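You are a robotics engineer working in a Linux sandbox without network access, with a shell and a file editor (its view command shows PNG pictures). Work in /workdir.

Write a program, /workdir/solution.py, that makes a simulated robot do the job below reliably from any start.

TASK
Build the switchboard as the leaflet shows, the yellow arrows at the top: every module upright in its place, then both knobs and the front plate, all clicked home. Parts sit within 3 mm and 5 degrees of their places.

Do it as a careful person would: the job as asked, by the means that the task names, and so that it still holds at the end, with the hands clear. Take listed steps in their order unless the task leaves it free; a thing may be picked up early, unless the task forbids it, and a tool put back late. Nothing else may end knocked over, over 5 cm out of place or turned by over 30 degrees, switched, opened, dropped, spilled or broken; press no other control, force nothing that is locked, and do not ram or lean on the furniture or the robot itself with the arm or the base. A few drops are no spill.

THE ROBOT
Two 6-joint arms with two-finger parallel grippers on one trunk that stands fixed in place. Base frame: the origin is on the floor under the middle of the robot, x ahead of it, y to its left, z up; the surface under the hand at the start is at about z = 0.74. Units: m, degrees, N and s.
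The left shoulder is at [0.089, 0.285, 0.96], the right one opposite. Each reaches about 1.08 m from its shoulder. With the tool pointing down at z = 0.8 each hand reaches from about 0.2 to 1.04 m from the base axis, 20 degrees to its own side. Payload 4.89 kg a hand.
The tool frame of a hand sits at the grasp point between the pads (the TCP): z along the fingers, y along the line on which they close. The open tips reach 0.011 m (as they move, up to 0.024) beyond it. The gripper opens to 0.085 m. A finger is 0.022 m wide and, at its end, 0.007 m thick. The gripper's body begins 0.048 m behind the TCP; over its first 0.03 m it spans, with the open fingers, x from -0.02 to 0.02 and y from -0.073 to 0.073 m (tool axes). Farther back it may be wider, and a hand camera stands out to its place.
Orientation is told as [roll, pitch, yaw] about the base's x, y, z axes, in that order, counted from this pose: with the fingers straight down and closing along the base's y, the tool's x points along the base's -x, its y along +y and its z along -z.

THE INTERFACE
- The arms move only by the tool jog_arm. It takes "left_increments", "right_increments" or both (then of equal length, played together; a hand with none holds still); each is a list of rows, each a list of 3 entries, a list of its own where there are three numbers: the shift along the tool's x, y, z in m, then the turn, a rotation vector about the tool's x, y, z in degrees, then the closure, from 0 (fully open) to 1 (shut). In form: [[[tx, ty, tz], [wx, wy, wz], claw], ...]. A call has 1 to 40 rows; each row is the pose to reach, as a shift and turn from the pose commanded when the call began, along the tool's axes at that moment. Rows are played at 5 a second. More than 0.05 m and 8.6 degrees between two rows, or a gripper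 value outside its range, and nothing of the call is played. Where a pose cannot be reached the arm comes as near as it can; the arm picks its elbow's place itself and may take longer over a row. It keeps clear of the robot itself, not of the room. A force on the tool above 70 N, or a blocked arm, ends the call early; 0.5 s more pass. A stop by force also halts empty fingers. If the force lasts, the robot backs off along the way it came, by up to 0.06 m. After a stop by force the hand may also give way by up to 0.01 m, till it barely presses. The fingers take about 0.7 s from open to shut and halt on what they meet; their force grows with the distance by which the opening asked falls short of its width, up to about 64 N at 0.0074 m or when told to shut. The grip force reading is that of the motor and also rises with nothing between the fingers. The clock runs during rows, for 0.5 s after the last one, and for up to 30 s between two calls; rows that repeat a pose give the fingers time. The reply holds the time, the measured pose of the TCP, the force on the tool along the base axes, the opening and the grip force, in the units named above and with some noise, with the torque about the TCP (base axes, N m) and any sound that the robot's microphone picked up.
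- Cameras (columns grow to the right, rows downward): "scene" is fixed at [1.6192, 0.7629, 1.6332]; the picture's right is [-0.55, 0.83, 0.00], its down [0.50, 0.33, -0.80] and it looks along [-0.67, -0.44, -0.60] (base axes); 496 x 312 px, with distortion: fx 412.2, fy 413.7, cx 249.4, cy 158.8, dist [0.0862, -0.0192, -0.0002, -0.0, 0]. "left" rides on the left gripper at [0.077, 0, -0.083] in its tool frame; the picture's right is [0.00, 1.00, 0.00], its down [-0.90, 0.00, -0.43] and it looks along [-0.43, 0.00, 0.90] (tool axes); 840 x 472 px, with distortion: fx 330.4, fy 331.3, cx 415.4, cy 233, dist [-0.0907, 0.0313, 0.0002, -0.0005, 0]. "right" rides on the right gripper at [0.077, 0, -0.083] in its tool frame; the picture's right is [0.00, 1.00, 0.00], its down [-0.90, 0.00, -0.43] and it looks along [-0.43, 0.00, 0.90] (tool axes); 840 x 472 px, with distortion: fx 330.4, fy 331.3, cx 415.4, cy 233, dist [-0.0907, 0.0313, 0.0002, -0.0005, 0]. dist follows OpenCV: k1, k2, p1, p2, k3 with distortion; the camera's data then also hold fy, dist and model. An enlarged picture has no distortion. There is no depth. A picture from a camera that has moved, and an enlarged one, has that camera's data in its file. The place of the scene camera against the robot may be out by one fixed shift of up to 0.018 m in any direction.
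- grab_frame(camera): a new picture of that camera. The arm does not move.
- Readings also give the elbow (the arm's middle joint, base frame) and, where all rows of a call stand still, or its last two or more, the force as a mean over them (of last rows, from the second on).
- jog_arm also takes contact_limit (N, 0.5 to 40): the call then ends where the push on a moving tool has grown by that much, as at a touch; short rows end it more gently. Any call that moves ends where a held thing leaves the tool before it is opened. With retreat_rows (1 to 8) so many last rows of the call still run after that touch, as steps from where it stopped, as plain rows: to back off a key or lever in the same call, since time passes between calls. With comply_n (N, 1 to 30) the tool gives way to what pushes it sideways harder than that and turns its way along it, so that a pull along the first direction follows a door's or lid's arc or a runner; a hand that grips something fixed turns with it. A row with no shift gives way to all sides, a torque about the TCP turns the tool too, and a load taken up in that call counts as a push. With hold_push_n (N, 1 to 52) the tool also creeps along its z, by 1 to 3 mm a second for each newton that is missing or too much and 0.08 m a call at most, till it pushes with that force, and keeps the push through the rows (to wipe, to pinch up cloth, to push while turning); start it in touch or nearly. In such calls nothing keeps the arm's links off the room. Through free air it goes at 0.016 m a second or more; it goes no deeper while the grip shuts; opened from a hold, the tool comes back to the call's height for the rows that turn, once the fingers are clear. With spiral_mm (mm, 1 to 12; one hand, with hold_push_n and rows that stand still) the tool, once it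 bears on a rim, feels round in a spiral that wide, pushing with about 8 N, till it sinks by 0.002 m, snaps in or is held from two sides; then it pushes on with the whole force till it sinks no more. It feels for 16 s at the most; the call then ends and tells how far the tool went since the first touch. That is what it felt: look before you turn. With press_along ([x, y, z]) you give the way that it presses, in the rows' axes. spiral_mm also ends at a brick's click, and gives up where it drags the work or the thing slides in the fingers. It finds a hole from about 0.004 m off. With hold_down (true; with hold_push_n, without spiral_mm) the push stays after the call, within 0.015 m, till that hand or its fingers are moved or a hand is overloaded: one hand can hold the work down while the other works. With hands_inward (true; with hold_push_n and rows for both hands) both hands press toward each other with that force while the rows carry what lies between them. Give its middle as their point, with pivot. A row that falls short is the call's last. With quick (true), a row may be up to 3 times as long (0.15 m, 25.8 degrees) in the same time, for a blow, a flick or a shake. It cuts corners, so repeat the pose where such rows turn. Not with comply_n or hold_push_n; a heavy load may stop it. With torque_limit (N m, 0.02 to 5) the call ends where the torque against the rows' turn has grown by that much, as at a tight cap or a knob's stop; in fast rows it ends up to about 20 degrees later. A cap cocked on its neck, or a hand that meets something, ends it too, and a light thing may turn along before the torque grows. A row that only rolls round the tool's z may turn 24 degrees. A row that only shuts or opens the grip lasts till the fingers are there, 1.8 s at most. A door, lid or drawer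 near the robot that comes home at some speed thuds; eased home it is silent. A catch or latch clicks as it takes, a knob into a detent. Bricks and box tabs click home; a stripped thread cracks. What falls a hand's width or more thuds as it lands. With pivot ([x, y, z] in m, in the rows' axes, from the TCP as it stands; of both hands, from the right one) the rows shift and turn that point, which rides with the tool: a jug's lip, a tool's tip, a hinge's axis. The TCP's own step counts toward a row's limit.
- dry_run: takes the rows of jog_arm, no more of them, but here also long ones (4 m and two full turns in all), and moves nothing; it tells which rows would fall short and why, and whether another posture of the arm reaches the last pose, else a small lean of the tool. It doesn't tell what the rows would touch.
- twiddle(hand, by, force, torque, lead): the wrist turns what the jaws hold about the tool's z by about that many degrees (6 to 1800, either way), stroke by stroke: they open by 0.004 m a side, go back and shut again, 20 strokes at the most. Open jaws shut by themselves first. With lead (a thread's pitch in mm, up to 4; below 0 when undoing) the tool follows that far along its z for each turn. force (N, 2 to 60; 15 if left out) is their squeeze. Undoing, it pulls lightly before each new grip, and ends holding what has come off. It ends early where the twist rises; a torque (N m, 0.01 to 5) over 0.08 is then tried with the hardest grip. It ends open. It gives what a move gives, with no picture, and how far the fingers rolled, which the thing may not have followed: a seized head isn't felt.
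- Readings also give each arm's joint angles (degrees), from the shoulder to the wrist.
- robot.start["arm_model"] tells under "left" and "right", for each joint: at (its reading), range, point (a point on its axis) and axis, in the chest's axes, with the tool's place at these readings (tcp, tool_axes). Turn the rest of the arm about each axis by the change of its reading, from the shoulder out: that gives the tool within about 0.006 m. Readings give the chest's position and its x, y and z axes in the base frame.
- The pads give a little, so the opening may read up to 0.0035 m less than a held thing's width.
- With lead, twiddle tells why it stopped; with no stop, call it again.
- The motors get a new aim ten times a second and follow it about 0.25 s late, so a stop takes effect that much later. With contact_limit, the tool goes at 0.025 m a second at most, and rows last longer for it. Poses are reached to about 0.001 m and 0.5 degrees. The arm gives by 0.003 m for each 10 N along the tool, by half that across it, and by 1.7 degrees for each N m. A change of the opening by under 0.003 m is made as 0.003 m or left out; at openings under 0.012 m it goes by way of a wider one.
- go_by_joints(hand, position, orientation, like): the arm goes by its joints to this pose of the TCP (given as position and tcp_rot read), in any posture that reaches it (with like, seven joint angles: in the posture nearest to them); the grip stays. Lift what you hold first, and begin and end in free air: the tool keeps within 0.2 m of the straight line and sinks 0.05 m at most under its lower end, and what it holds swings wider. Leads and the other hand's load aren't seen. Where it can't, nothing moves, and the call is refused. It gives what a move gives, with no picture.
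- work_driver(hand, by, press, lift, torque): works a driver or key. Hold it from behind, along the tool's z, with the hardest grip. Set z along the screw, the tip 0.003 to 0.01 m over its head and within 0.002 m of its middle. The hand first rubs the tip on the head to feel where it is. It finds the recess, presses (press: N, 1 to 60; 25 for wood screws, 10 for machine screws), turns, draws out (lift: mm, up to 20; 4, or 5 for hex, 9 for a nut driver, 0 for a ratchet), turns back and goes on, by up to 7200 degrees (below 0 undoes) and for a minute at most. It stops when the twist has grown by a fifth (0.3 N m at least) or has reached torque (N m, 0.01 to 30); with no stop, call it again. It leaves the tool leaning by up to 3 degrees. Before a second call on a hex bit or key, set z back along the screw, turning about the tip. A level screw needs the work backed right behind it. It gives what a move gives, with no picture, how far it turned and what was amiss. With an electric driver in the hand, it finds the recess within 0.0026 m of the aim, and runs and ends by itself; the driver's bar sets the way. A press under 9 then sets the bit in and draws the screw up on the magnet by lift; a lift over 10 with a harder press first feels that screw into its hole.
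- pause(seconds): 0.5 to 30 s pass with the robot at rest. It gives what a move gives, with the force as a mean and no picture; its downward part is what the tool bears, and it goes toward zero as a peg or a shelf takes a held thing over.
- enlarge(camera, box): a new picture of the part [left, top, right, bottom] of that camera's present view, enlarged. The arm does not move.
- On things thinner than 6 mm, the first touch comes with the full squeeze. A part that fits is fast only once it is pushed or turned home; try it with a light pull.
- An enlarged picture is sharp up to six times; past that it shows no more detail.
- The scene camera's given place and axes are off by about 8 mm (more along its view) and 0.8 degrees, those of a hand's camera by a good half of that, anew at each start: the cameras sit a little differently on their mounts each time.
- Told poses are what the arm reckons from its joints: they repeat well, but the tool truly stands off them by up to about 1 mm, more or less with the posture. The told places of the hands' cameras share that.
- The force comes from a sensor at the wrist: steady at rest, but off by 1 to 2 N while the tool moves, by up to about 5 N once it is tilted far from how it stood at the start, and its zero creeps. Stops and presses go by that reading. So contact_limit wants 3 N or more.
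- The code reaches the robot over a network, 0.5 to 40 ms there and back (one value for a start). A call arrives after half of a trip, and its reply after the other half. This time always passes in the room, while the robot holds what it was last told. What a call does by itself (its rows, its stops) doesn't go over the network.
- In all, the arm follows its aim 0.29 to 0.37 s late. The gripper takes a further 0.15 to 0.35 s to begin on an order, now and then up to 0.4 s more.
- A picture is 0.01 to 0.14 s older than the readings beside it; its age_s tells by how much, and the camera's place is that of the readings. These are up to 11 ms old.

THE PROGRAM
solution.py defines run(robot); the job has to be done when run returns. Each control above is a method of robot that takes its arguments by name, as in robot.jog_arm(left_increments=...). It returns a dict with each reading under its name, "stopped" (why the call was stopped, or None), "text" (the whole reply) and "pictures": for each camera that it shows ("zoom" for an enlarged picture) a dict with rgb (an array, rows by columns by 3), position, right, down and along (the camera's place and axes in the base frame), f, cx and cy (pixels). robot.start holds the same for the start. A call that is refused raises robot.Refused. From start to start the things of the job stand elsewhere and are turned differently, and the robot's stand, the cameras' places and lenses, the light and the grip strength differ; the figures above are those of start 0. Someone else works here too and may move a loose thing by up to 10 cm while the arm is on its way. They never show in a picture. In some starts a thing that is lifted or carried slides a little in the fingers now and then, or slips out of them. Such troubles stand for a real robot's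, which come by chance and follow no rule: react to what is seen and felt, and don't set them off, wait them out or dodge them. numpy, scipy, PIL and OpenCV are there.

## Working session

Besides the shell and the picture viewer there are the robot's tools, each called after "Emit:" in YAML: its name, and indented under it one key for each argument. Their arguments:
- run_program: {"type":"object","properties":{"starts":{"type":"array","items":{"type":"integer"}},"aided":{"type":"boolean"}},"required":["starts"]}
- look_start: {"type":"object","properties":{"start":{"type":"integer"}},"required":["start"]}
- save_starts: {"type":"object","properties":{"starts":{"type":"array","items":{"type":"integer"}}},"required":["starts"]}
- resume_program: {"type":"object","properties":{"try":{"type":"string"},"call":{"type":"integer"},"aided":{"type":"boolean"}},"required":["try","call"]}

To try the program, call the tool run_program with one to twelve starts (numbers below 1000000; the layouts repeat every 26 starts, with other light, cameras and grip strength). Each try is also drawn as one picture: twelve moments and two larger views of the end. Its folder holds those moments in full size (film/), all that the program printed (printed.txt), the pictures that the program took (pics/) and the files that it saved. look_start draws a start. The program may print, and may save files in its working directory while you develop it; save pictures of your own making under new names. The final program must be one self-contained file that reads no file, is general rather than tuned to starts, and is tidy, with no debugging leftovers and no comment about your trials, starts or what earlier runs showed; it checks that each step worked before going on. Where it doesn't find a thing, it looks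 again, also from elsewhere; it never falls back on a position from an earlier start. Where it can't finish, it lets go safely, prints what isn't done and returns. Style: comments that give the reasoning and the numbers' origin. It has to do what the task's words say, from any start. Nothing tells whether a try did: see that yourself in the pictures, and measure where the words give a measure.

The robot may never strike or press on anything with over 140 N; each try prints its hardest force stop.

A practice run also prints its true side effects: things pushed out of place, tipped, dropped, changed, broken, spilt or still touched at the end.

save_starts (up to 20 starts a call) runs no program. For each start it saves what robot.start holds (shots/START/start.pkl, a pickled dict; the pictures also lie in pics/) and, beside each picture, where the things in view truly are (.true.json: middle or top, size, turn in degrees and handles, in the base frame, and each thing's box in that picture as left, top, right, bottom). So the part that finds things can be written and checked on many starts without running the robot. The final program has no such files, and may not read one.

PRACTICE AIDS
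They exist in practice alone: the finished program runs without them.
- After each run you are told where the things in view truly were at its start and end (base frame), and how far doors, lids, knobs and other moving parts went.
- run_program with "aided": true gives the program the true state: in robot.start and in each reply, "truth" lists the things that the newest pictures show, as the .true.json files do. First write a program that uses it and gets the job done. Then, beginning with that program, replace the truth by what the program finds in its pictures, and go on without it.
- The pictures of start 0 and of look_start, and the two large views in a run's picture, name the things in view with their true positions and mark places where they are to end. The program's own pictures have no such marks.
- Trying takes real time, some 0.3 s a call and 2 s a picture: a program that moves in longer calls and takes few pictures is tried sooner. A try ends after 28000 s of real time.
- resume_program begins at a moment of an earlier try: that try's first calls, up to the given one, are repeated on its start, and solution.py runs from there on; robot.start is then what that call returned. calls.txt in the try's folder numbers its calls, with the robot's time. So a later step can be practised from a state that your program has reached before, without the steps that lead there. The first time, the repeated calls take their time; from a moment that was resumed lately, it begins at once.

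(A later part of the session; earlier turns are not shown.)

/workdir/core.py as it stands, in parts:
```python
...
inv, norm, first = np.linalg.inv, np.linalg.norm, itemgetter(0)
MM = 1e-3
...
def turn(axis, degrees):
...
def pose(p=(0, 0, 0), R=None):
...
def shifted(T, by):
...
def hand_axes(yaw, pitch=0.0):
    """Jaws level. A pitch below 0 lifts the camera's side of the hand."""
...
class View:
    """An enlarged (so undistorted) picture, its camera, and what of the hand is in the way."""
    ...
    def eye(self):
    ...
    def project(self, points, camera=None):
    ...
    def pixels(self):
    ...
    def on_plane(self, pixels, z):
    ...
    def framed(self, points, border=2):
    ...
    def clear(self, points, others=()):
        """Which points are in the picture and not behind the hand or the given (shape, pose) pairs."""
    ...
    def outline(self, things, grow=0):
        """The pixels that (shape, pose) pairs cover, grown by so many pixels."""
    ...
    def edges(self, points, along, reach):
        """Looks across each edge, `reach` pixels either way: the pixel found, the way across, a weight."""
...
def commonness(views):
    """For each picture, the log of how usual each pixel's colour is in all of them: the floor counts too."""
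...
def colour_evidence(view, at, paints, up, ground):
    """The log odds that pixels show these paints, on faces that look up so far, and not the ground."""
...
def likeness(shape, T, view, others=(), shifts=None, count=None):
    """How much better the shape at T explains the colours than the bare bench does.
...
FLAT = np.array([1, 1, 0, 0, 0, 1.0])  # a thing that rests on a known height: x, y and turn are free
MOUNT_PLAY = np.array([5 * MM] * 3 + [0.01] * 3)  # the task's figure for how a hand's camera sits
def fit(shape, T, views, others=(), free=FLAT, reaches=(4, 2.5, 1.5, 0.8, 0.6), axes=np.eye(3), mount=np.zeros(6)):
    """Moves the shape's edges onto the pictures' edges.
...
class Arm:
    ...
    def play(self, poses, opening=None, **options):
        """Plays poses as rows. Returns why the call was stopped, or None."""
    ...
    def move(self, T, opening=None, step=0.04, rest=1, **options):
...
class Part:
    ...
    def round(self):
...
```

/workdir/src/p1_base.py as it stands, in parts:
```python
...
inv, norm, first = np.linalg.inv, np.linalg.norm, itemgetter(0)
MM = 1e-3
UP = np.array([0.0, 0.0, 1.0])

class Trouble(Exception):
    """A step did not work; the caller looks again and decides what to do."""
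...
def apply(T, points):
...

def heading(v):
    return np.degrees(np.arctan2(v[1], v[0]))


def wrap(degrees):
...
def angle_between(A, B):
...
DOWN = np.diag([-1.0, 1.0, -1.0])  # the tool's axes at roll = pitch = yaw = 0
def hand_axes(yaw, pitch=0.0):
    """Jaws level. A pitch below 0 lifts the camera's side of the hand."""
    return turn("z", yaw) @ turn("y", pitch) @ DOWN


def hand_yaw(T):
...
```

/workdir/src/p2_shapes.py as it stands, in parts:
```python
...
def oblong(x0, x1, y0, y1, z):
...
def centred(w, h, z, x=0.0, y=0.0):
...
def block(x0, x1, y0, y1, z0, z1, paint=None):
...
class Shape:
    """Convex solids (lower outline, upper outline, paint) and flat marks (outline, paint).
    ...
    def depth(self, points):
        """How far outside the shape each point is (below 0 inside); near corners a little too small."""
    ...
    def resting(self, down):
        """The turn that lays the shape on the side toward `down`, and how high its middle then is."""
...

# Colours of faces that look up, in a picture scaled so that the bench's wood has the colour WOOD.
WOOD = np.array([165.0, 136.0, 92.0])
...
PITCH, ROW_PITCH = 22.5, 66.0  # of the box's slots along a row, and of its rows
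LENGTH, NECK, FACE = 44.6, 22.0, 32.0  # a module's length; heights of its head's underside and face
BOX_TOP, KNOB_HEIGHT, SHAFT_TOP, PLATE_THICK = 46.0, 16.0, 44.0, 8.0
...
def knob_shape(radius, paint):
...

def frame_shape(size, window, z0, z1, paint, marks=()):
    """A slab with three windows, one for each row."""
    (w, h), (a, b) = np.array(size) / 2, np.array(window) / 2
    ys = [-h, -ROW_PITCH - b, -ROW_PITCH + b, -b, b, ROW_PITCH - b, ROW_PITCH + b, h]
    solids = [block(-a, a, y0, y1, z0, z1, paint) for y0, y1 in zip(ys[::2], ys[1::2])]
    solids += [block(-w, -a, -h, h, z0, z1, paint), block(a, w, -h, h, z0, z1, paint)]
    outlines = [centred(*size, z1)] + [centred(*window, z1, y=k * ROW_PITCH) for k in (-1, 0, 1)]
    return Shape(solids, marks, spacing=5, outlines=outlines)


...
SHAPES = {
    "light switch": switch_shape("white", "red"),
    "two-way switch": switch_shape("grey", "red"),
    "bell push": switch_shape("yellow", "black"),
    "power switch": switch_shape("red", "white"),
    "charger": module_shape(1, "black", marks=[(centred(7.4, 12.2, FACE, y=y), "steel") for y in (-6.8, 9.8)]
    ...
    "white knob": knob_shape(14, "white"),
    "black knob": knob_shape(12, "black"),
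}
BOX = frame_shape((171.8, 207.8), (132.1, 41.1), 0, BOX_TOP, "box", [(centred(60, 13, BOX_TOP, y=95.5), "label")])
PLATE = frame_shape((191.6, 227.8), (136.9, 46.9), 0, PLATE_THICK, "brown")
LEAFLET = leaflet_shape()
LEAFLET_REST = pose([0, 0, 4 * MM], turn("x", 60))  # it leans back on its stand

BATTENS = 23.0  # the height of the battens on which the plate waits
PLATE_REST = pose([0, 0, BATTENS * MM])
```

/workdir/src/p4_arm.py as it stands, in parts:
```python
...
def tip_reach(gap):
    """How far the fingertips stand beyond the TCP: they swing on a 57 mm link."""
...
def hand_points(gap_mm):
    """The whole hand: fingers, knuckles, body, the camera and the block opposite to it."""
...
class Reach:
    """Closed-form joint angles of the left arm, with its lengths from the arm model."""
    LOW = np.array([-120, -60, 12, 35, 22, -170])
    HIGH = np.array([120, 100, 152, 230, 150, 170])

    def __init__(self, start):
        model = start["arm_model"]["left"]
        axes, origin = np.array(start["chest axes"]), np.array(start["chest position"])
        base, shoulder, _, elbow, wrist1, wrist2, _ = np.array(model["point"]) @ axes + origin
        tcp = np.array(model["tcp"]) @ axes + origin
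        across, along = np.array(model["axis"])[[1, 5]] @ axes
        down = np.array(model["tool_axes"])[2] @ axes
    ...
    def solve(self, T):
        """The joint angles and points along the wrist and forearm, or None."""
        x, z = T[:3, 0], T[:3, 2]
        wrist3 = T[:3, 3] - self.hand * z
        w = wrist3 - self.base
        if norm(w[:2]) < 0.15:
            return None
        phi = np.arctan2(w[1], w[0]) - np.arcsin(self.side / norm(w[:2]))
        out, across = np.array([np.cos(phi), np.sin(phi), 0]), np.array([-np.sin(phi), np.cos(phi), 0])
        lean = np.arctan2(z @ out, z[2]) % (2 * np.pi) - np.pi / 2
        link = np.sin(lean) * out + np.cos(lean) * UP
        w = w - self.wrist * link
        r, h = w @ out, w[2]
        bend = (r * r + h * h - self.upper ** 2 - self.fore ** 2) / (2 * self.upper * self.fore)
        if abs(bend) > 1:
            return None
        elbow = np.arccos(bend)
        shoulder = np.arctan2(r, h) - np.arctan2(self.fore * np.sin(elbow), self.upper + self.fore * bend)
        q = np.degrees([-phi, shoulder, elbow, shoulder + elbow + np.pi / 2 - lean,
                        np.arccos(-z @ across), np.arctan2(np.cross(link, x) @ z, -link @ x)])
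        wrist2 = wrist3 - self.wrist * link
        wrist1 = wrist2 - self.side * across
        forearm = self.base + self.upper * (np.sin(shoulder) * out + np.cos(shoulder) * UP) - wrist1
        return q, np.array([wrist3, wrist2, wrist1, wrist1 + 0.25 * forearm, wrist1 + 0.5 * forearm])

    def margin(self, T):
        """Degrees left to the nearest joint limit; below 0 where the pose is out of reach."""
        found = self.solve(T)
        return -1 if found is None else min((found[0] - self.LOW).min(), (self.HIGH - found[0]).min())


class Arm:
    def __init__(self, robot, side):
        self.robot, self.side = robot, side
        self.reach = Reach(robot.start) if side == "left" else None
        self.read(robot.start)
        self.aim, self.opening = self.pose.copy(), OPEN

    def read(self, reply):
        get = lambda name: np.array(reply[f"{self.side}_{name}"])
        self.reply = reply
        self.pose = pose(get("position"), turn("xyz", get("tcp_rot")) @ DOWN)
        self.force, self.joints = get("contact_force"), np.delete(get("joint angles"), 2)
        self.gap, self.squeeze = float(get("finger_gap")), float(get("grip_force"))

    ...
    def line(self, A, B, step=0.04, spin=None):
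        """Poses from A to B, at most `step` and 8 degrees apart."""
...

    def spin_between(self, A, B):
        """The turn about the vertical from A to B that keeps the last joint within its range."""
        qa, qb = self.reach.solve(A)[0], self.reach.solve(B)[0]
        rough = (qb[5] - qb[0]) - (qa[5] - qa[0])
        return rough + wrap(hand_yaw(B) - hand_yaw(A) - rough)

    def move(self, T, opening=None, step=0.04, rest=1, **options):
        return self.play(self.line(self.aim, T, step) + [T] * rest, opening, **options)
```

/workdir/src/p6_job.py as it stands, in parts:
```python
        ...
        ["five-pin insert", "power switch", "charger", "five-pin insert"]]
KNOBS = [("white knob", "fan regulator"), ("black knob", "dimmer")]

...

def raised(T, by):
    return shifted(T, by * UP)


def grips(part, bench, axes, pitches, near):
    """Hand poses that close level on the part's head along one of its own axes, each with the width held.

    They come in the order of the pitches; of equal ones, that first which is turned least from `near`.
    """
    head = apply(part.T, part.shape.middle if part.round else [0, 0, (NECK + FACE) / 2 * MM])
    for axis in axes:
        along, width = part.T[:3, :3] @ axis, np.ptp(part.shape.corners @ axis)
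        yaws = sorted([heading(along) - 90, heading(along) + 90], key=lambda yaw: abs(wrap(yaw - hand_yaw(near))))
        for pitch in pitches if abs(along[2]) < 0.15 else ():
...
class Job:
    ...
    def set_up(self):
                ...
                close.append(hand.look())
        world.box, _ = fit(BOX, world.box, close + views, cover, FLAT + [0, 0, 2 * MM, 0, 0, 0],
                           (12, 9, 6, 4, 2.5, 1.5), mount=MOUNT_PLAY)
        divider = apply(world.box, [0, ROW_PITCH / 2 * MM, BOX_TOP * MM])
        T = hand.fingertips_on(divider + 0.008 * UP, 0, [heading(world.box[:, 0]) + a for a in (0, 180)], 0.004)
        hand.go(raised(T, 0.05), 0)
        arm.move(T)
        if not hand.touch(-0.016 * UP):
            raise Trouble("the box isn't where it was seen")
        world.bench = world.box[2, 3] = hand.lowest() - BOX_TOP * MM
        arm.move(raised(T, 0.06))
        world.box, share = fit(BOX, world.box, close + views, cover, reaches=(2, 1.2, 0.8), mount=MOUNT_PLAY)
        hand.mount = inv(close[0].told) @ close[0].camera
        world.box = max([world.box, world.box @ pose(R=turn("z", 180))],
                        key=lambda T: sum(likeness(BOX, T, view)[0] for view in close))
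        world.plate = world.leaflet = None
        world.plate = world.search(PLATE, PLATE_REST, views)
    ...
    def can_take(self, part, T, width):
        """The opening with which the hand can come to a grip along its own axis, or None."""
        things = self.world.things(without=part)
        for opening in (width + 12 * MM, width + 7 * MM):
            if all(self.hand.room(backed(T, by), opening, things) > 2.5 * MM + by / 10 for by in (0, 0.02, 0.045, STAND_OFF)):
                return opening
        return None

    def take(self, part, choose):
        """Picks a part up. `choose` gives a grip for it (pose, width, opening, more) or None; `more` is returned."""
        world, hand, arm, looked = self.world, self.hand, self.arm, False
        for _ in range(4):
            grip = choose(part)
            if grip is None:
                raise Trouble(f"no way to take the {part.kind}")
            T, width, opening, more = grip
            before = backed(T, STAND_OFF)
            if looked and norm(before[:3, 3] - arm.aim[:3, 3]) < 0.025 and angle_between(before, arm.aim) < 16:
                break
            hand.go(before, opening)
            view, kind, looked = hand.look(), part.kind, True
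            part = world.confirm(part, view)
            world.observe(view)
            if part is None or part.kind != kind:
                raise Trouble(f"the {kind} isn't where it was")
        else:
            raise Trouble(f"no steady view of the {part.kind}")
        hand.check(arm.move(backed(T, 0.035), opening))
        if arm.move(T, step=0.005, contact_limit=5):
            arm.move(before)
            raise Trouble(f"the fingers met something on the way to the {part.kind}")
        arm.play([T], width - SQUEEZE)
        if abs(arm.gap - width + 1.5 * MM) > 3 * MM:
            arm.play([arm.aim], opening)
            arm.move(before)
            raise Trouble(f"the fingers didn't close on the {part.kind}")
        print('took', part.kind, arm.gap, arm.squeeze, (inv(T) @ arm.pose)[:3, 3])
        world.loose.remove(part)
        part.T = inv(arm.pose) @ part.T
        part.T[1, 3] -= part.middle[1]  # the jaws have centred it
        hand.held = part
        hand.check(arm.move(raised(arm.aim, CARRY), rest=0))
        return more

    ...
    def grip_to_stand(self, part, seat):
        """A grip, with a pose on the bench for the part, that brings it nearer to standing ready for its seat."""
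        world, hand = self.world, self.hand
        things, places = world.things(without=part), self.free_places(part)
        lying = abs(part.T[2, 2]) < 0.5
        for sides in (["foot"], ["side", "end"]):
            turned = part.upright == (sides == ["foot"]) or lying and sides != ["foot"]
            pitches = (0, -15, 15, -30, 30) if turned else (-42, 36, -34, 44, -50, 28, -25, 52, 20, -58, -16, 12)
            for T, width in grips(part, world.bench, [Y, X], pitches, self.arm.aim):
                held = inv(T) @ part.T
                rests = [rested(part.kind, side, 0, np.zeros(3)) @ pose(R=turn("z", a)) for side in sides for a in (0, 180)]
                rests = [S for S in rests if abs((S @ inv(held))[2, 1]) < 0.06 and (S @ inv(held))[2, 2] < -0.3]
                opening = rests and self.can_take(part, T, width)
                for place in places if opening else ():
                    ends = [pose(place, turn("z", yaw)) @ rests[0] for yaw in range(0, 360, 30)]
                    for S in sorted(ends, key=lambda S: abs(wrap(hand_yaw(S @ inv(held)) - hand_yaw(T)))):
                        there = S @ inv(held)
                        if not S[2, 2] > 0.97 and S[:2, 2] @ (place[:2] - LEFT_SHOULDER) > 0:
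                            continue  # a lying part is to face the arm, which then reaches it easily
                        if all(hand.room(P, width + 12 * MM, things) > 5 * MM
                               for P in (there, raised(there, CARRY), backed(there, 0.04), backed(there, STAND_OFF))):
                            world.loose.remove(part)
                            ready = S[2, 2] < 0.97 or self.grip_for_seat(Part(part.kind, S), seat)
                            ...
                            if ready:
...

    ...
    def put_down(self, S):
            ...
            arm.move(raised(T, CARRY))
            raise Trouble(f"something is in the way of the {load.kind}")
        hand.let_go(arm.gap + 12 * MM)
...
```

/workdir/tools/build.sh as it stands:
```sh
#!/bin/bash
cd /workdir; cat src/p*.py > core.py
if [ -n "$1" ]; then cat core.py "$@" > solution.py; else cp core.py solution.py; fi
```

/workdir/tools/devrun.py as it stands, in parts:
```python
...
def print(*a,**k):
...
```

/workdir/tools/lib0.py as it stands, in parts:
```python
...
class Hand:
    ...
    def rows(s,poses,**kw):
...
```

View /workdir/view/a.png

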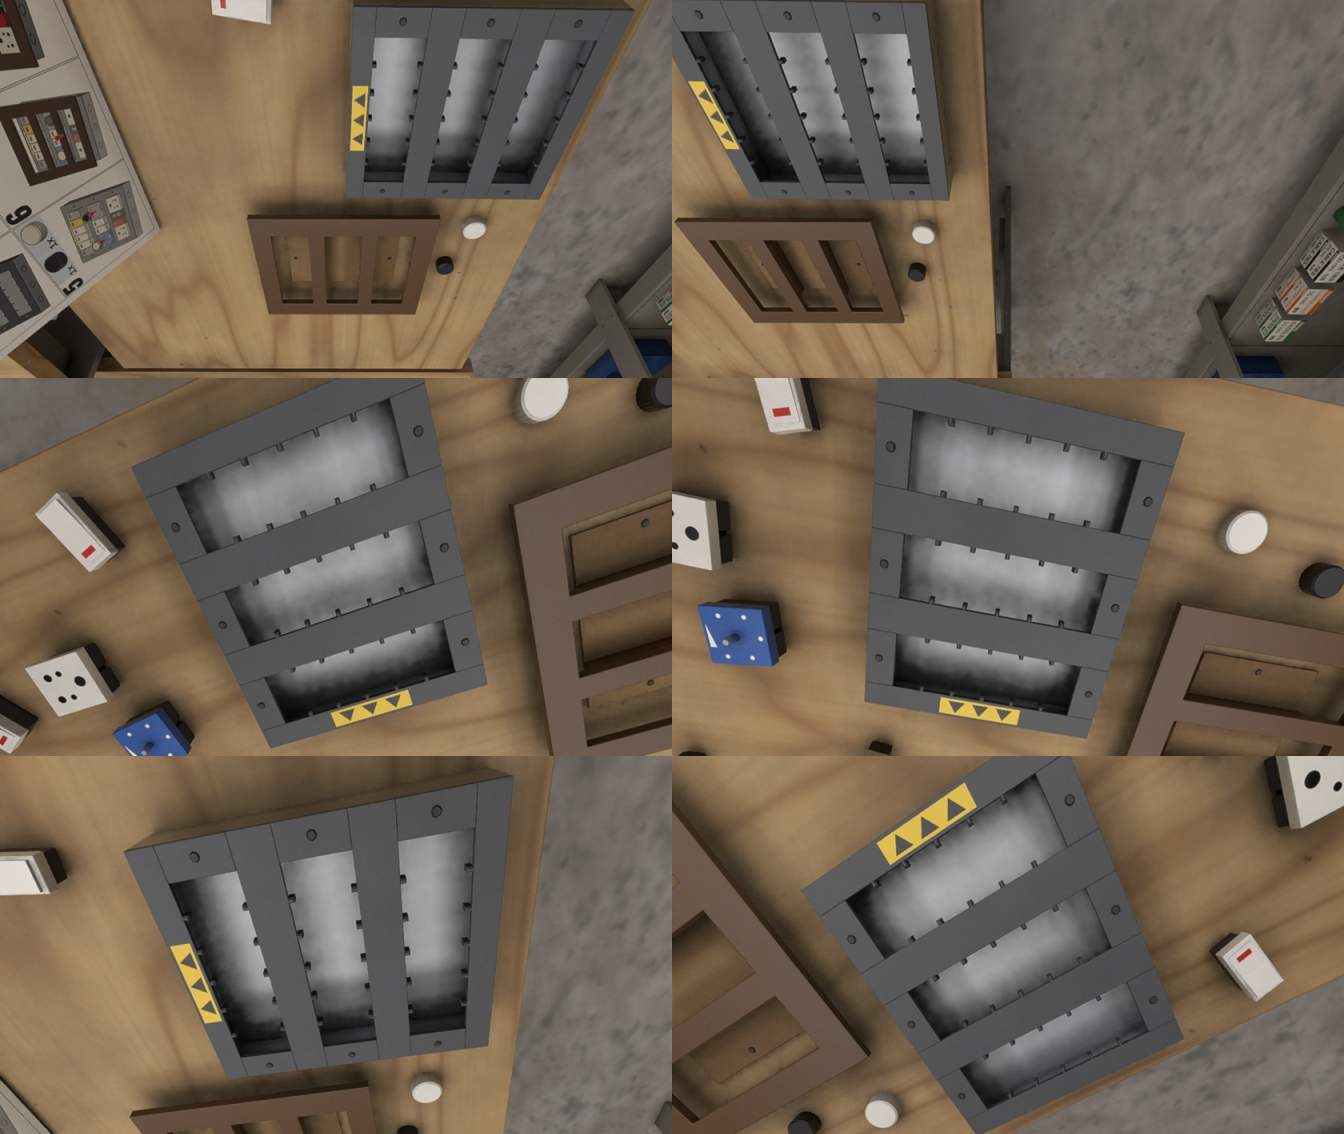

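```bash
cd /workdir && cat > tools/e8.py <<'E'
def run(robot):
    A=Arm(robot,'left')
    T=pose([0.82,0.22,0.95],hand_axes(0))
    A.move(T)
    print([k for k in A.reply])
    def show(tag,T):
        d=A.pose@inv(T); print(tag,((A.pose[:3,3]-T[:3,3])*1e3).round(1),Rotation.from_matrix(d[:3,:3]).as_rotvec(degrees=True).round(2),A.joints)
    for k in range(4): A.move(T); show('same',T)
    for k in range(3): A.play([A.aim]*2); show('stay',T)
    for a in [0.2]*5+[-0.2]*5+[0.5]*3+[-0.5]*3+[1,1,-1,-1]:
        P=A.pose.copy(); A.play([A.aim@pose(R=turn('z',-a))]*2); show(f'yaw {a}',P)
    for ax in (X,Y):
      for a in [0.3]*3+[-0.3]*3+[1,1,-1,-1]:
        P=A.pose.copy(); A.play([shifted(A.aim,a*MM*ax)]*2); show(f'{ax} {a}',P)
    for a in [-5]*4+[5]*2+[-5]*2:
        P=A.pose.copy(); A.play([shifted(A.aim,a*MM*Z)]*2); show(f'z {a}',P)
    for k in range(3):
        P=A.pose.copy(); A.move(shifted(A.aim,-10*MM*Z),step=0.004,contact_limit=4); show(f'zc',P)
    A.move(T); show('back',T)
    for k in range(3): A.move(T,rest=8); show('long',T)
E
tools/build.sh tools/devrun.py tools/e8.py
```

```text
(no output)
```

Emit:
run_program:
  starts: [0]

```text
start 0: the program ran to its end; ended at 71 s after 63 calls; force stops 0; side effects: none; picture: runs/014_start0/film.png
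truly, at the start (base frame, m): switchboard box middle [0.863, 0.237, 0.763], turned 179.0 degrees; two-way switch middle [0.575, 0.315, 0.758], turned 167.0 degrees; light switch middle [0.716, 0.324, 0.758], turned -165.0 degrees; light switch middle [0.559, 0.22, 0.758], turned -151.0 degrees; light switch middle [0.778, 0.05, 0.758], turned 171.0 degrees; bell push middle [0.31, 0.224, 0.751], turned -45.0 degrees; two-way switch middle [0.495, 0.216, 0.751], turned 34.0 degrees; fan regulator middle [0.677, 0.164, 0.762], turned -84.0 degrees; light switch middle [0.609, 0.008, 0.758], turned -178.0 degrees; light switch middle [0.523, 0.313, 0.758], turned 155.0 degrees; light dimmer middle [0.514, -0.011, 0.762], turned 109.0 degrees; five-pin insert middle [0.645, 0.233, 0.756], turned -92.0 degrees; power switch middle [0.428, 0.244, 0.758], turned -179.0 degrees; phone charger insert middle [0.701, -0.058, 0.75], turned -97.0 degrees; five-pin insert middle [0.371, 0.146, 0.756], turned 64.0 degrees; white fan knob middle [1.024, 0.297, 0.748], turned -63.0 degrees
truly, at the end (base frame, m): switchboard box middle [0.863, 0.237, 0.763], turned 179.0 degrees; two-way switch middle [0.575, 0.315, 0.758], turned 167.0 degrees; light switch middle [0.716, 0.324, 0.758], turned -165.0 degrees; light switch middle [0.559, 0.22, 0.758], turned -151.0 degrees; light switch middle [0.778, 0.05, 0.758], turned 171.0 degrees; bell push middle [0.31, 0.224, 0.751], turned -45.0 degrees; two-way switch middle [0.495, 0.216, 0.751], turned 34.0 degrees; fan regulator middle [0.677, 0.164, 0.762], turned -84.0 degrees; light switch middle [0.609, 0.008, 0.758], turned -178.0 degrees; light switch middle [0.523, 0.313, 0.758], turned 155.0 degrees; light dimmer middle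 [0.514, -0.011, 0.762], turned 109.0 degrees; five-pin insert middle [0.645, 0.233, 0.756], turned -92.0 degrees; power switch middle [0.428, 0.244, 0.758], turned -179.0 degrees; phone charger insert middle [0.701, -0.058, 0.75], turned -97.0 degrees; five-pin insert middle [0.371, 0.146, 0.756], turned 64.0 degrees; white fan knob middle [1.024, 0.297, 0.748], turned -63.0 degrees
```

```bash
cd /workdir && grep -v '^  #' runs/014_start0/log.txt | sed 's/  */ /g' | cut -c1-200
```

```text
['stopped', 'text', 'time_s', 'left_position', 'left_tcp_rot', 'left_contact_force', 'left_wrist_torque', 'left_finger_gap', 'left_grip_force', 'left_joint angles', 'left_elbow', 'right_position', 'ri
same [-0.4 0.3 0.8] [0. 0. 0.1] [ 4.9 43. 58.5 101.5 90. 5. ]
same [ 0.2 -0.5 -0.2] [0. 0. 0.1] [ 5. 43.2 58.4 101.5 90. 5. ]
same [-0.1 0.4 -0.3] [ 0. 0. -0.4] [ 4.9 43. 58.6 101.6 90. 4.5]
same [-0.1 0.4 -0.3] [0. 0. 0.1] [ 4.9 43. 58.6 101.6 90. 5. ]
stay [-0.1 0.4 -0.3] [0. 0. 0.1] [ 4.9 43. 58.6 101.6 90. 5. ]
stay [-0.1 0.4 -0.3] [0. 0. 0.1] [ 4.9 43. 58.6 101.6 90. 5. ]
stay [-0.1 0.4 -0.3] [0. 0. 0.1] [ 4.9 43. 58.6 101.6 90. 5. ]
yaw 0.2 [0. 0. 0.] [ 0. 0. -0.] [ 4.9 43. 58.6 101.6 90. 5. ]
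yaw 0.2 [0. 0. 0.] [0. 0. 0.5] [ 4.9 43. 58.6 101.6 90. 5.5]
yaw 0.2 [0. 0. 0.] [0. 0. 0.] [ 4.9 43. 58.6 101.6 90. 5.5]
yaw 0.2 [0. 0. 0.] [0. 0. 0.5] [ 4.9 43. 58.6 101.6 90. 6. ]
yaw 0.2 [0. 0. 0.] [0. 0. 0.] [ 4.9 43. 58.6 101.6 90. 6. ]
yaw -0.2 [0. 0. 0.] [0. 0. 0.] [ 4.9 43. 58.6 101.6 90. 6. ]
yaw -0.2 [0. 0. 0.] [ 0. 0. -0.6] [ 4.9 43. 58.6 101.6 90. 5.5]
yaw -0.2 [0. 0. 0.] [0. 0. 0.1] [ 4.9 43. 58.6 101.6 90. 5.5]
yaw -0.2 [0. 0. 0.] [0. 0. 0.] [ 4.9 43. 58.6 101.6 90. 5.5]
yaw -0.2 [0.1 0.1 0. ] [ 0. 0. -0.5] [ 4.9 43. 58.6 101.6 90. 5. ]
yaw 0.5 [0. 0. 0.] [0. 0. 0.5] [ 4.9 43. 58.6 101.6 90. 5.5]
yaw 0.5 [0. 0. 0.] [0. 0. 0.5] [ 4.9 43. 58.6 101.6 90. 6. ]
yaw 0.5 [ 0.2 -0.1 0.1] [0. 0. 0.5] [ 4.9 43.1 58.5 101.5 90. 6.5]
yaw -0.5 [0. 0. 0.1] [ 0. 0. -0.5] [ 4.9 43.1 58.5 101.5 90. 6. ]
yaw -0.5 [ 0. 0.1 -0.1] [ 0. 0. -0.5] [ 4.9 43.1 58.5 101.5 90. 5.5]
yaw -0.5 [ 0. -0.1 0. ] [ 0. 0. -0.5] [ 4.9 43.1 58.5 101.5 90. 5. ]
yaw 1 [0. 0.1 0. ] [0. 0. 1.] [ 4.9 43.1 58.5 101.5 90. 6. ]
yaw 1 [0. 0. 0.] [0. 0. 1.] [ 4.9 43.1 58.5 101.5 90. 7. ]
yaw -1 [0. 0. 0.] [ 0. 0. -1.] [ 4.9 43.1 58.5 101.5 90. 6. ]
yaw -1 [0. 0. 0.] [ 0. 0. -1.] [ 4.9 43.1 58.5 101.5 90. 5. ]
[1. 0. 0.] 0.3 [0. 0. 0.] [ 0. 0. -0.] [ 4.9 43.1 58.5 101.5 90. 5. ]
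[1. 0. 0.] 0.3 [ 0.4 -1.2 0. ] [ 0. 0. -0.] [ 5. 43.2 58.3 101.4 90. 5. ]
[1. 0. 0.] 0.3 [0. 0.1 0.1] [ 0. 0. -0.] [ 4.9 43.2 58.3 101.4 90. 5. ]
[1. 0. 0.] -0.3 [ 0. 0. -0.1] [ 0. 0. -0.] [ 4.9 43.2 58.3 101.4 90. 5. ]
[1. 0. 0.] -0.3 [0. 0. 0.] [ 0. 0. -0.] [ 4.9 43.2 58.3 101.4 90. 5. ]
[1. 0. 0.] -0.3 [-0.5 1. -0.1] [ 0. 0. -0.] [ 4.9 43.1 58.5 101.5 90. 5. ]
[1. 0. 0.] 1 [ 0.5 -0.6 0.3] [ 0. 0. -0.] [ 4.9 43.2 58.3 101.4 90. 5. ]
[1. 0. 0.] 1 [ 0.7 0.4 -0.2] [ 0. 0. -0.] [ 4.9 43.3 58.1 101.4 90. 5. ]
[1. 0. 0.] -1 [ 0. -0.1 0.1] [ 0. 0. -0.] [ 4.9 43.3 58.1 101.4 90. 5. ]
[1. 0. 0.] -1 [-1.2 0.2 0.3] [ 0. 0. -0.] [ 4.9 43.1 58.4 101.5 90. 5. ]
[0. 1. 0.] 0.3 [ 0. -0.1 -0.1] [ 0. 0. -0.] [ 4.9 43.1 58.4 101.5 90. 5. ]
[0. 1. 0.] 0.3 [0. 0. 0.] [ 0. 0. -0.] [ 4.9 43.1 58.4 101.5 90. 5. ]
[0. 1. 0.] 0.3 [0. 0. 0.] [ 0. 0. -0.] [ 4.9 43.1 58.4 101.5 90. 5. ]
[0. 1. 0.] -0.3 [0. 0. 0.] [ 0. 0. -0.] [ 4.9 43.1 58.4 101.5 90. 5. ]
[0. 1. 0.] -0.3 [0. 0. 0.] [ 0. 0. -0.] [ 4.9 43.1 58.4 101.5 90. 5. ]
[0. 1. 0.] -0.3 [0. 0. 0.] [ 0. 0. -0.] [ 4.9 43.1 58.4 101.5 90. 5. ]
[0. 1. 0.] 1 [-0.8 0.7 -0.4] [ 0. 0. -0.] [ 4.8 43. 58.7 101.6 90. 4.9]
[0. 1. 0.] 1 [1. 0.7 0.3] [ 0. 0. -0.] [ 4.8 43.1 58.5 101.5 90. 4.9]
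[0. 1. 0.] -1 [-0.1 0. 0. ] [ 0. 0. -0.] [ 4.8 43.1 58.5 101.5 90. 4.9]
[0. 1. 0.] -1 [-0.2 -1.3 -0.1] [ 0. 0. -0.] [ 4.9 43.1 58.4 101.5 90. 5. ]
z -5 [ 0. -0.1 -5.5] [ 0. 0. -0.] [ 4.9 43.3 58.9 102.2 90. 5. ]
z -5 [ 0. -0.1 -4.2] [ 0. 0. -0.] [ 4.9 43.4 59.3 102.7 90. 5. ]
z -5 [ 0.2 -0.1 -5.1] [ 0. 0. -0.] [ 4.9 43.6 59.8 103.4 90. 5. ]
z -5 [-0.3 0.1 -5.1] [ 0. 0. -0.] [ 4.9 43.8 60.2 104. 90. 5. ]
z 5 [0.2 0.1 5.1] [ 0. 0. -0.] [ 4.9 43.6 59.8 103.4 90. 5. ]
z 5 [-0.2 0.2 5.2] [ 0. 0. -0.] [ 4.9 43.4 59.3 102.7 90. 5. ]
z -5 [ 0.2 -0.5 -5.3] [ 0. 0. -0.] [ 4.9 43.6 59.8 103.4 90. 5. ]
z -5 [-0.1 0.2 -5.2] [ 0. 0. -0.] [ 4.9 43.8 60.2 104. 90. 5. ]
zc [ 0. 0.2 -9.4] [ 0. 0. -0.] [ 4.9 44.1 61.1 105.2 90. 5. ]
zc [ -0.1 0. -10.4] [ 0. 0. -0.] [ 4.9 44.6 61.8 106.4 90. 5. ]
zc [ 0.1 -0.1 -9.9] [ 0. 0. -0.] [ 4.9 45. 62.5 107.5 90. 5. ]
back [-0.1 0.2 0.3] [0. 0. 0.1] [ 4.9 43. 58.5 101.5 90. 5. ]
long [ 0.3 -0.7 -0.8] [0. 0. 0.1] [ 5. 43.2 58.4 101.5 90. 5. ]
long [0. 0.3 0.3] [0. 0. 0.1] [ 4.9 43.1 58.5 101.5 90. 5. ]
long [0. 0.3 0.3] [ 0. 0. -0.4] [ 4.9 43. 58.5 101.5 90. 4.5]
```

```bash
cd /workdir && cp -r src src_old && python3 - <<'E'
import re
def sub(path,old,new,count=1):
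    s=open(path).read(); assert s.count(old)>=1,(path,old); open(path,'w').write(s.replace(old,new) if count==0 else s.replace(old,new,count))
sub('src/p1_base.py','A pitch below 0 lifts','A pitch above 0 lifts')
sub('src/p1_base.py','''def heading(v):''','''def raised(T, by):
    return shifted(T, by * UP)


def backed(T, by):
    return T @ pose([0, 0, -by])


def spun(T, degrees):
    return T @ pose(R=turn("z", degrees))


def heading(v):''')
sub('src/p1_base.py','UP = np.array([0.0, 0.0, 1.0])','X, Y, UP = np.eye(3)')
sub('src/p2_shapes.py','''# Colours of faces that look up''','''class Group:
    """(shape, pose) pairs that move as one; enough of a Shape to fit its edges."""

    def __init__(self, members):
        self.members, self.middle = members, members[0][0].middle
        self.rim = np.vstack([apply(T, shape.rim) for shape, T in members])
        self.rim_along = np.vstack([shape.rim_along @ T[:3, :3].T for shape, T in members])

    def hides(self, points, eye):
        hidden = np.zeros(len(points), bool)
        for shape, T in self.members:
            hidden[~hidden] = shape.hides(apply(inv(T), points[~hidden]), apply(inv(T), eye))
        return hidden


# Colours of faces that look up''')
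sub('src/p2_shapes.py','''def frame_shape(size, window, z0, z1, paint, marks=()):
    """A slab with three windows, one for each row."""''','''def frame_shape(size, window, thickness, edges_at, paint, marks=()):
    """A slab with three windows, one for each row; its edges are plain to see at the given heights."""''')
sub('src/p2_shapes.py','''    solids = [block(-a, a, y0, y1, z0, z1, paint) for y0, y1 in zip(ys[::2], ys[1::2])]
    solids += [block(-w, -a, -h, h, z0, z1, paint), block(a, w, -h, h, z0, z1, paint)]
    outlines = [centred(*size, z1)] + [centred(*window, z1, y=k * ROW_PITCH) for k in (-1, 0, 1)]
''','''    solids = [block(-a, a, y0, y1, 0, thickness, paint) for y0, y1 in zip(ys[::2], ys[1::2])]
    solids += [block(-w, -a, -h, h, 0, thickness, paint), block(a, w, -h, h, 0, thickness, paint)]
    outlines = [centred(*size, z) for z in edges_at]
    outlines += [centred(*window, z, y=k * ROW_PITCH) for z in edges_at for k in (-1, 0, 1)]
''')
sub('src/p2_shapes.py','''    "black knob": knob_shape(12, "black"),
}
BOX = frame_shape((171.8, 207.8), (132.1, 41.1), 0, BOX_TOP, "box", [(centred(60, 13, BOX_TOP, y=95.5), "label")])
PLATE = frame_shape((191.6, 227.8), (136.9, 46.9), 0, PLATE_THICK, "brown")
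''','''    "black knob": knob_shape(12, "black"),
    "front plate": frame_shape((191.6, 227.8), (136.9, 46.9), PLATE_THICK, (0, PLATE_THICK), "brown"),
}
PLATE, DIVIDER = SHAPES["front plate"], ROW_PITCH - 46.9  # the width of the plate's bars between two windows
BOX = frame_shape((171.8, 207.8), (132.1, 41.1), BOX_TOP, (BOX_TOP,), "box",
                  [(centred(60, 13, BOX_TOP, y=95.5), "label")])
''')
sub('src/p2_shapes.py','''
BATTENS = 23.0  # the height of the battens on which the plate waits
PLATE_REST = pose([0, 0, BATTENS * MM])
''','''BATTENS = 23.0  # the height of the battens on which the plate waits
''')
sub('src/p4_arm.py','''    LOW = np.array([-120, -60, 12, 35, 22, -170])
    HIGH = np.array([120, 100, 152, 230, 150, 170])''','''    # Joint angles that keep the arm inside its ranges, off its singular postures and off itself.
    LOW = np.array([-120, -60, 12, 35, 22, -173])
    HIGH = np.array([120, 100, 152, 230, 150, 173])''')
sub('src/p4_arm.py','''        self.reach = Reach(robot.start) if side == "left" else None
''','''        self.clicks = 0  # how many have been heard
''')
sub('src/p4_arm.py','''        self.reply = reply
''','''        self.reply = reply
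        self.clicks += any("snap" in line or "click" in line for line in reply["text"].splitlines() if "heard" in line)
''')
sub('src/p4_arm.py','''        self.force, self.joints = get("contact_force"), np.delete(get("joint angles"), 2)
''','')
sub('src/p4_arm.py','''    def spin_between(self, A, B):
        """The turn about the vertical from A to B that keeps the last joint within its range."""
        qa, qb = self.reach.solve(A)[0], self.reach.solve(B)[0]
        rough = (qb[5] - qb[0]) - (qa[5] - qa[0])
        return rough + wrap(hand_yaw(B) - hand_yaw(A) - rough)

''','')
sub('src/p4_arm.py','''        if abs(bend) > 1:
            return None
        elbow = np.arccos(bend)''','''        elbow = np.arccos(np.clip(bend, -1, 1))''')
sub('src/p4_arm.py','''        """The joint angles and points along the wrist and forearm, or None."""''','''        """The joint angles, and points along the wrist and forearm."""''')
sub('src/p4_arm.py','''        if norm(w[:2]) < 0.15:
            return None
        phi = np.arctan2(w[1], w[0]) - np.arcsin(self.side / norm(w[:2]))''','''        phi = np.arctan2(w[1], w[0]) - np.arcsin(np.clip(self.side / norm(w[:2]), -1, 1))''')
sub('src/p4_arm.py','''        found = self.solve(T)
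        return -1 if found is None else min((found[0] - self.LOW).min(), (self.HIGH - found[0]).min())
''','''        q, points = self.solve(T)
        if norm((points[0] - self.base)[:2]) < 0.15:  # the wrist can't come so near the first axis
            return -90.0
        return min((q - self.LOW).min(), (self.HIGH - q).min())

    def spin_between(self, A, B):
        """The turn about the vertical from A to B that keeps the last joint within its range."""
        qa, qb = self.solve(A)[0], self.solve(B)[0]
        rough = (qb[5] - qb[0]) - (qa[5] - qa[0])
        return rough + wrap(hand_yaw(B) - hand_yaw(A) - rough)
''')
E
cat > src/p5_world.py <<'E'


# ---------------------------------------------------------------- what is where

CELL = 4 * MM
LEFT_SHOULDER = np.array([0.089, 0.285])
GRID = np.stack(np.meshgrid(np.arange(0.1, 1.45, CELL), np.arange(-0.45, 0.85, CELL), indexing="ij"), -1)
# Rooms that the hand keeps out of: the whole box, the plate's stand (between its battens), the leaflet with its prop.
BOX_ROOM = Shape([block(-86, 86, -104, 104, 0, BOX_TOP)])
STAND_ROOM = Shape([block(-96, 96, -114, 114, 0, BATTENS - 10)])
LEAFLET_ROOM = Shape([(oblong(-212, 212, -3, 190, -4), oblong(-212, 212, 150, 190, 266), None)])


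def round_kernel(radius):
    return cv2.getStructuringElement(cv2.MORPH_ELLIPSE, (2 * max(1, int(radius)) + 1,) * 2)


def from_above(view, picture, z):
    """The picture's values on the cells of GRID, as if all that it shows lay at the height z."""
    corners = np.float32([[0, 0], [1, 0], [1, 1], [0, 1]] * view.size)
    cells = (view.on_plane(corners, z)[:, :2] - GRID[0, 0]) / CELL
    warp = cv2.getPerspectiveTransform(corners, np.float32(cells[:, ::-1]))
    return cv2.warpPerspective(np.float32(picture), warp, GRID.shape[1::-1])


class Part:
    def __init__(self, kind, T):
        self.kind, self.shape, self.T = kind, SHAPES[kind], T
        self.round, self.flat = kind.endswith("knob"), self.shape is PLATE
        self.match = self.share = 0.0  # colour evidence for each mm^2, and the share of its edges that were seen

    @property
    def middle(self):
        return apply(self.T, self.shape.middle)

    @property
    def upright(self):
        return self.T[2, 2] > 0.97


RESTS = {(kind, side): shape.resting(down) for kind, shape in SHAPES.items()
         for side, down in {"foot": -UP, "side": X, "end": Y, "face": UP + 0.3 * Y}.items()}
ALL_RESTS = [(kind, side) for kind, side in RESTS
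             if SHAPES[kind] is not PLATE and not (kind.endswith("knob") and side in ("end", "face"))]
USUAL_RESTS = [(kind, side) for kind, side in ALL_RESTS
               if side == "foot" or side == "side" and SHAPES[kind].high[0] < 11.5 * MM]


def rested(kind, side, yaw, place):
    """The pose of a part that lies on that side, with its middle over `place` (which has the ground's height)."""
    R, height = RESTS[kind, side]
    return pose(place + height * UP, turn("z", yaw) @ R) @ pose(-SHAPES[kind].middle)


def judge(part, view, others, reaches):
    """Fits a resting part to the picture. Returns the evidence for it, and notes how well it matches."""
    free = FLAT * [1, 1, 1, 1, 1, not (part.round and part.upright)]
    part.T, part.share = fit(part.shape, part.T, [view], others, free, reaches)
    evidence, area = likeness(part.shape, part.T, view, others)
    part.match = evidence / max(area, 150)
    return evidence + 2.0 * area * (part.share - 0.65)


def face_right(part, view, others):
    """Of the turns that leave a module's outline the same, keeps the one that its marks bear out."""
    step = 180 if part.shape.high[0] < 15 * MM else 90
    part.T = max((spun(part.T, a) for a in range(0, 360, step)), key=lambda T: likeness(part.shape, T, view, others)[0])


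def recognise(view, places, others, rests):
    """The part and pose that best explain the picture, with its middle over one of the places; or None."""
    start, tries = places.mean(0), []
    for kind, side in rests:
        span = 360 if side != "foot" else 1 if kind.endswith("knob") else 180
        found = []
        for yaw in range(0, span, 15):
            T = rested(kind, side, yaw, start)
            evidence, _ = likeness(SHAPES[kind], T, view, shifts=places - start, count=110)
            found.append((evidence.max(), kind, side, shifted(T, places[evidence.argmax()] - start)))
        tries += sorted(found, key=first, reverse=True)[:3]
    tries.sort(key=first, reverse=True)
    best, best_evidence = None, 0
    for evidence, kind, side, T in tries[:12]:
        if evidence > 0.45 * tries[0][0] > 0:
            part = Part(kind, T)
            judge(part, view, others, (5, 4, 2.5))
            if not part.round:
                face_right(part, view, others)
            evidence = judge(part, view, others, (2, 1.2, 0.8)) * (1 if (kind, side) in USUAL_RESTS else 0.8)
            if evidence > best_evidence and part.match > 0.9 and part.share > 0.3:
                best, best_evidence = part, evidence
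    return best


class World:
    def __init__(self):
        self.bench = 0.74  # the task's figure, until the fingers have felt it
        self.top = np.zeros(GRID.shape[:2], bool)  # the cells of GRID that are bench
        self.box = self.stand = self.leaflet = None
        self.loose, self.fitted = [], []  # a fitted part's pose is in the box's frame

    def board(self):
        """The box with what is fitted in it, in its own frame."""
        return [(BOX, np.eye(4))] + [(part.shape, part.T) for part in self.fitted]

    def surroundings(self, without=None):
        things = [(shape, T) for shape, T in [(STAND_ROOM, self.stand), (LEAFLET_ROOM, self.leaflet)] if T is not None]
        return things + [(part.shape, part.T) for part in self.loose if part is not without]

    def things(self, without=None):
        return self.surroundings(without) + [(shape, self.box @ T) for shape, T in self.board() if self.box is not None]

    def on_bench(self, points, margin=0.0):
        top = cv2.erode(self.top.astype(np.uint8), round_kernel(margin / CELL)) > 0 if margin else self.top
        cells = np.round((points[..., :2] - GRID[0, 0]) / CELL).astype(int)
        cells = np.clip(cells, 0, np.array(GRID.shape[:2]) - 1)
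        return top[cells[..., 0], cells[..., 1]]

    def map_bench(self, views):
        """The bench is where wood is seen, with the gaps that things on it leave closed."""
        wood = sum(from_above(view, (view.woodiness > 0.25) & ~view.outline(view.hand, 4), self.bench) for view in views)
        wood = cv2.morphologyEx((wood > 0.5).astype(np.uint8), cv2.MORPH_OPEN, round_kernel(2))
        _, labels, stats, _ = cv2.connectedComponentsWithStats(cv2.dilate(wood, round_kernel(3)))
        wood &= labels == 1 + np.argmax(stats[1:, cv2.CC_STAT_AREA])
        wood = cv2.morphologyEx(np.pad(wood, 40), cv2.MORPH_CLOSE, round_kernel(0.14 / CELL))[40:-40, 40:-40]
        self.top = cv2.erode(wood, round_kernel(2)) > 0

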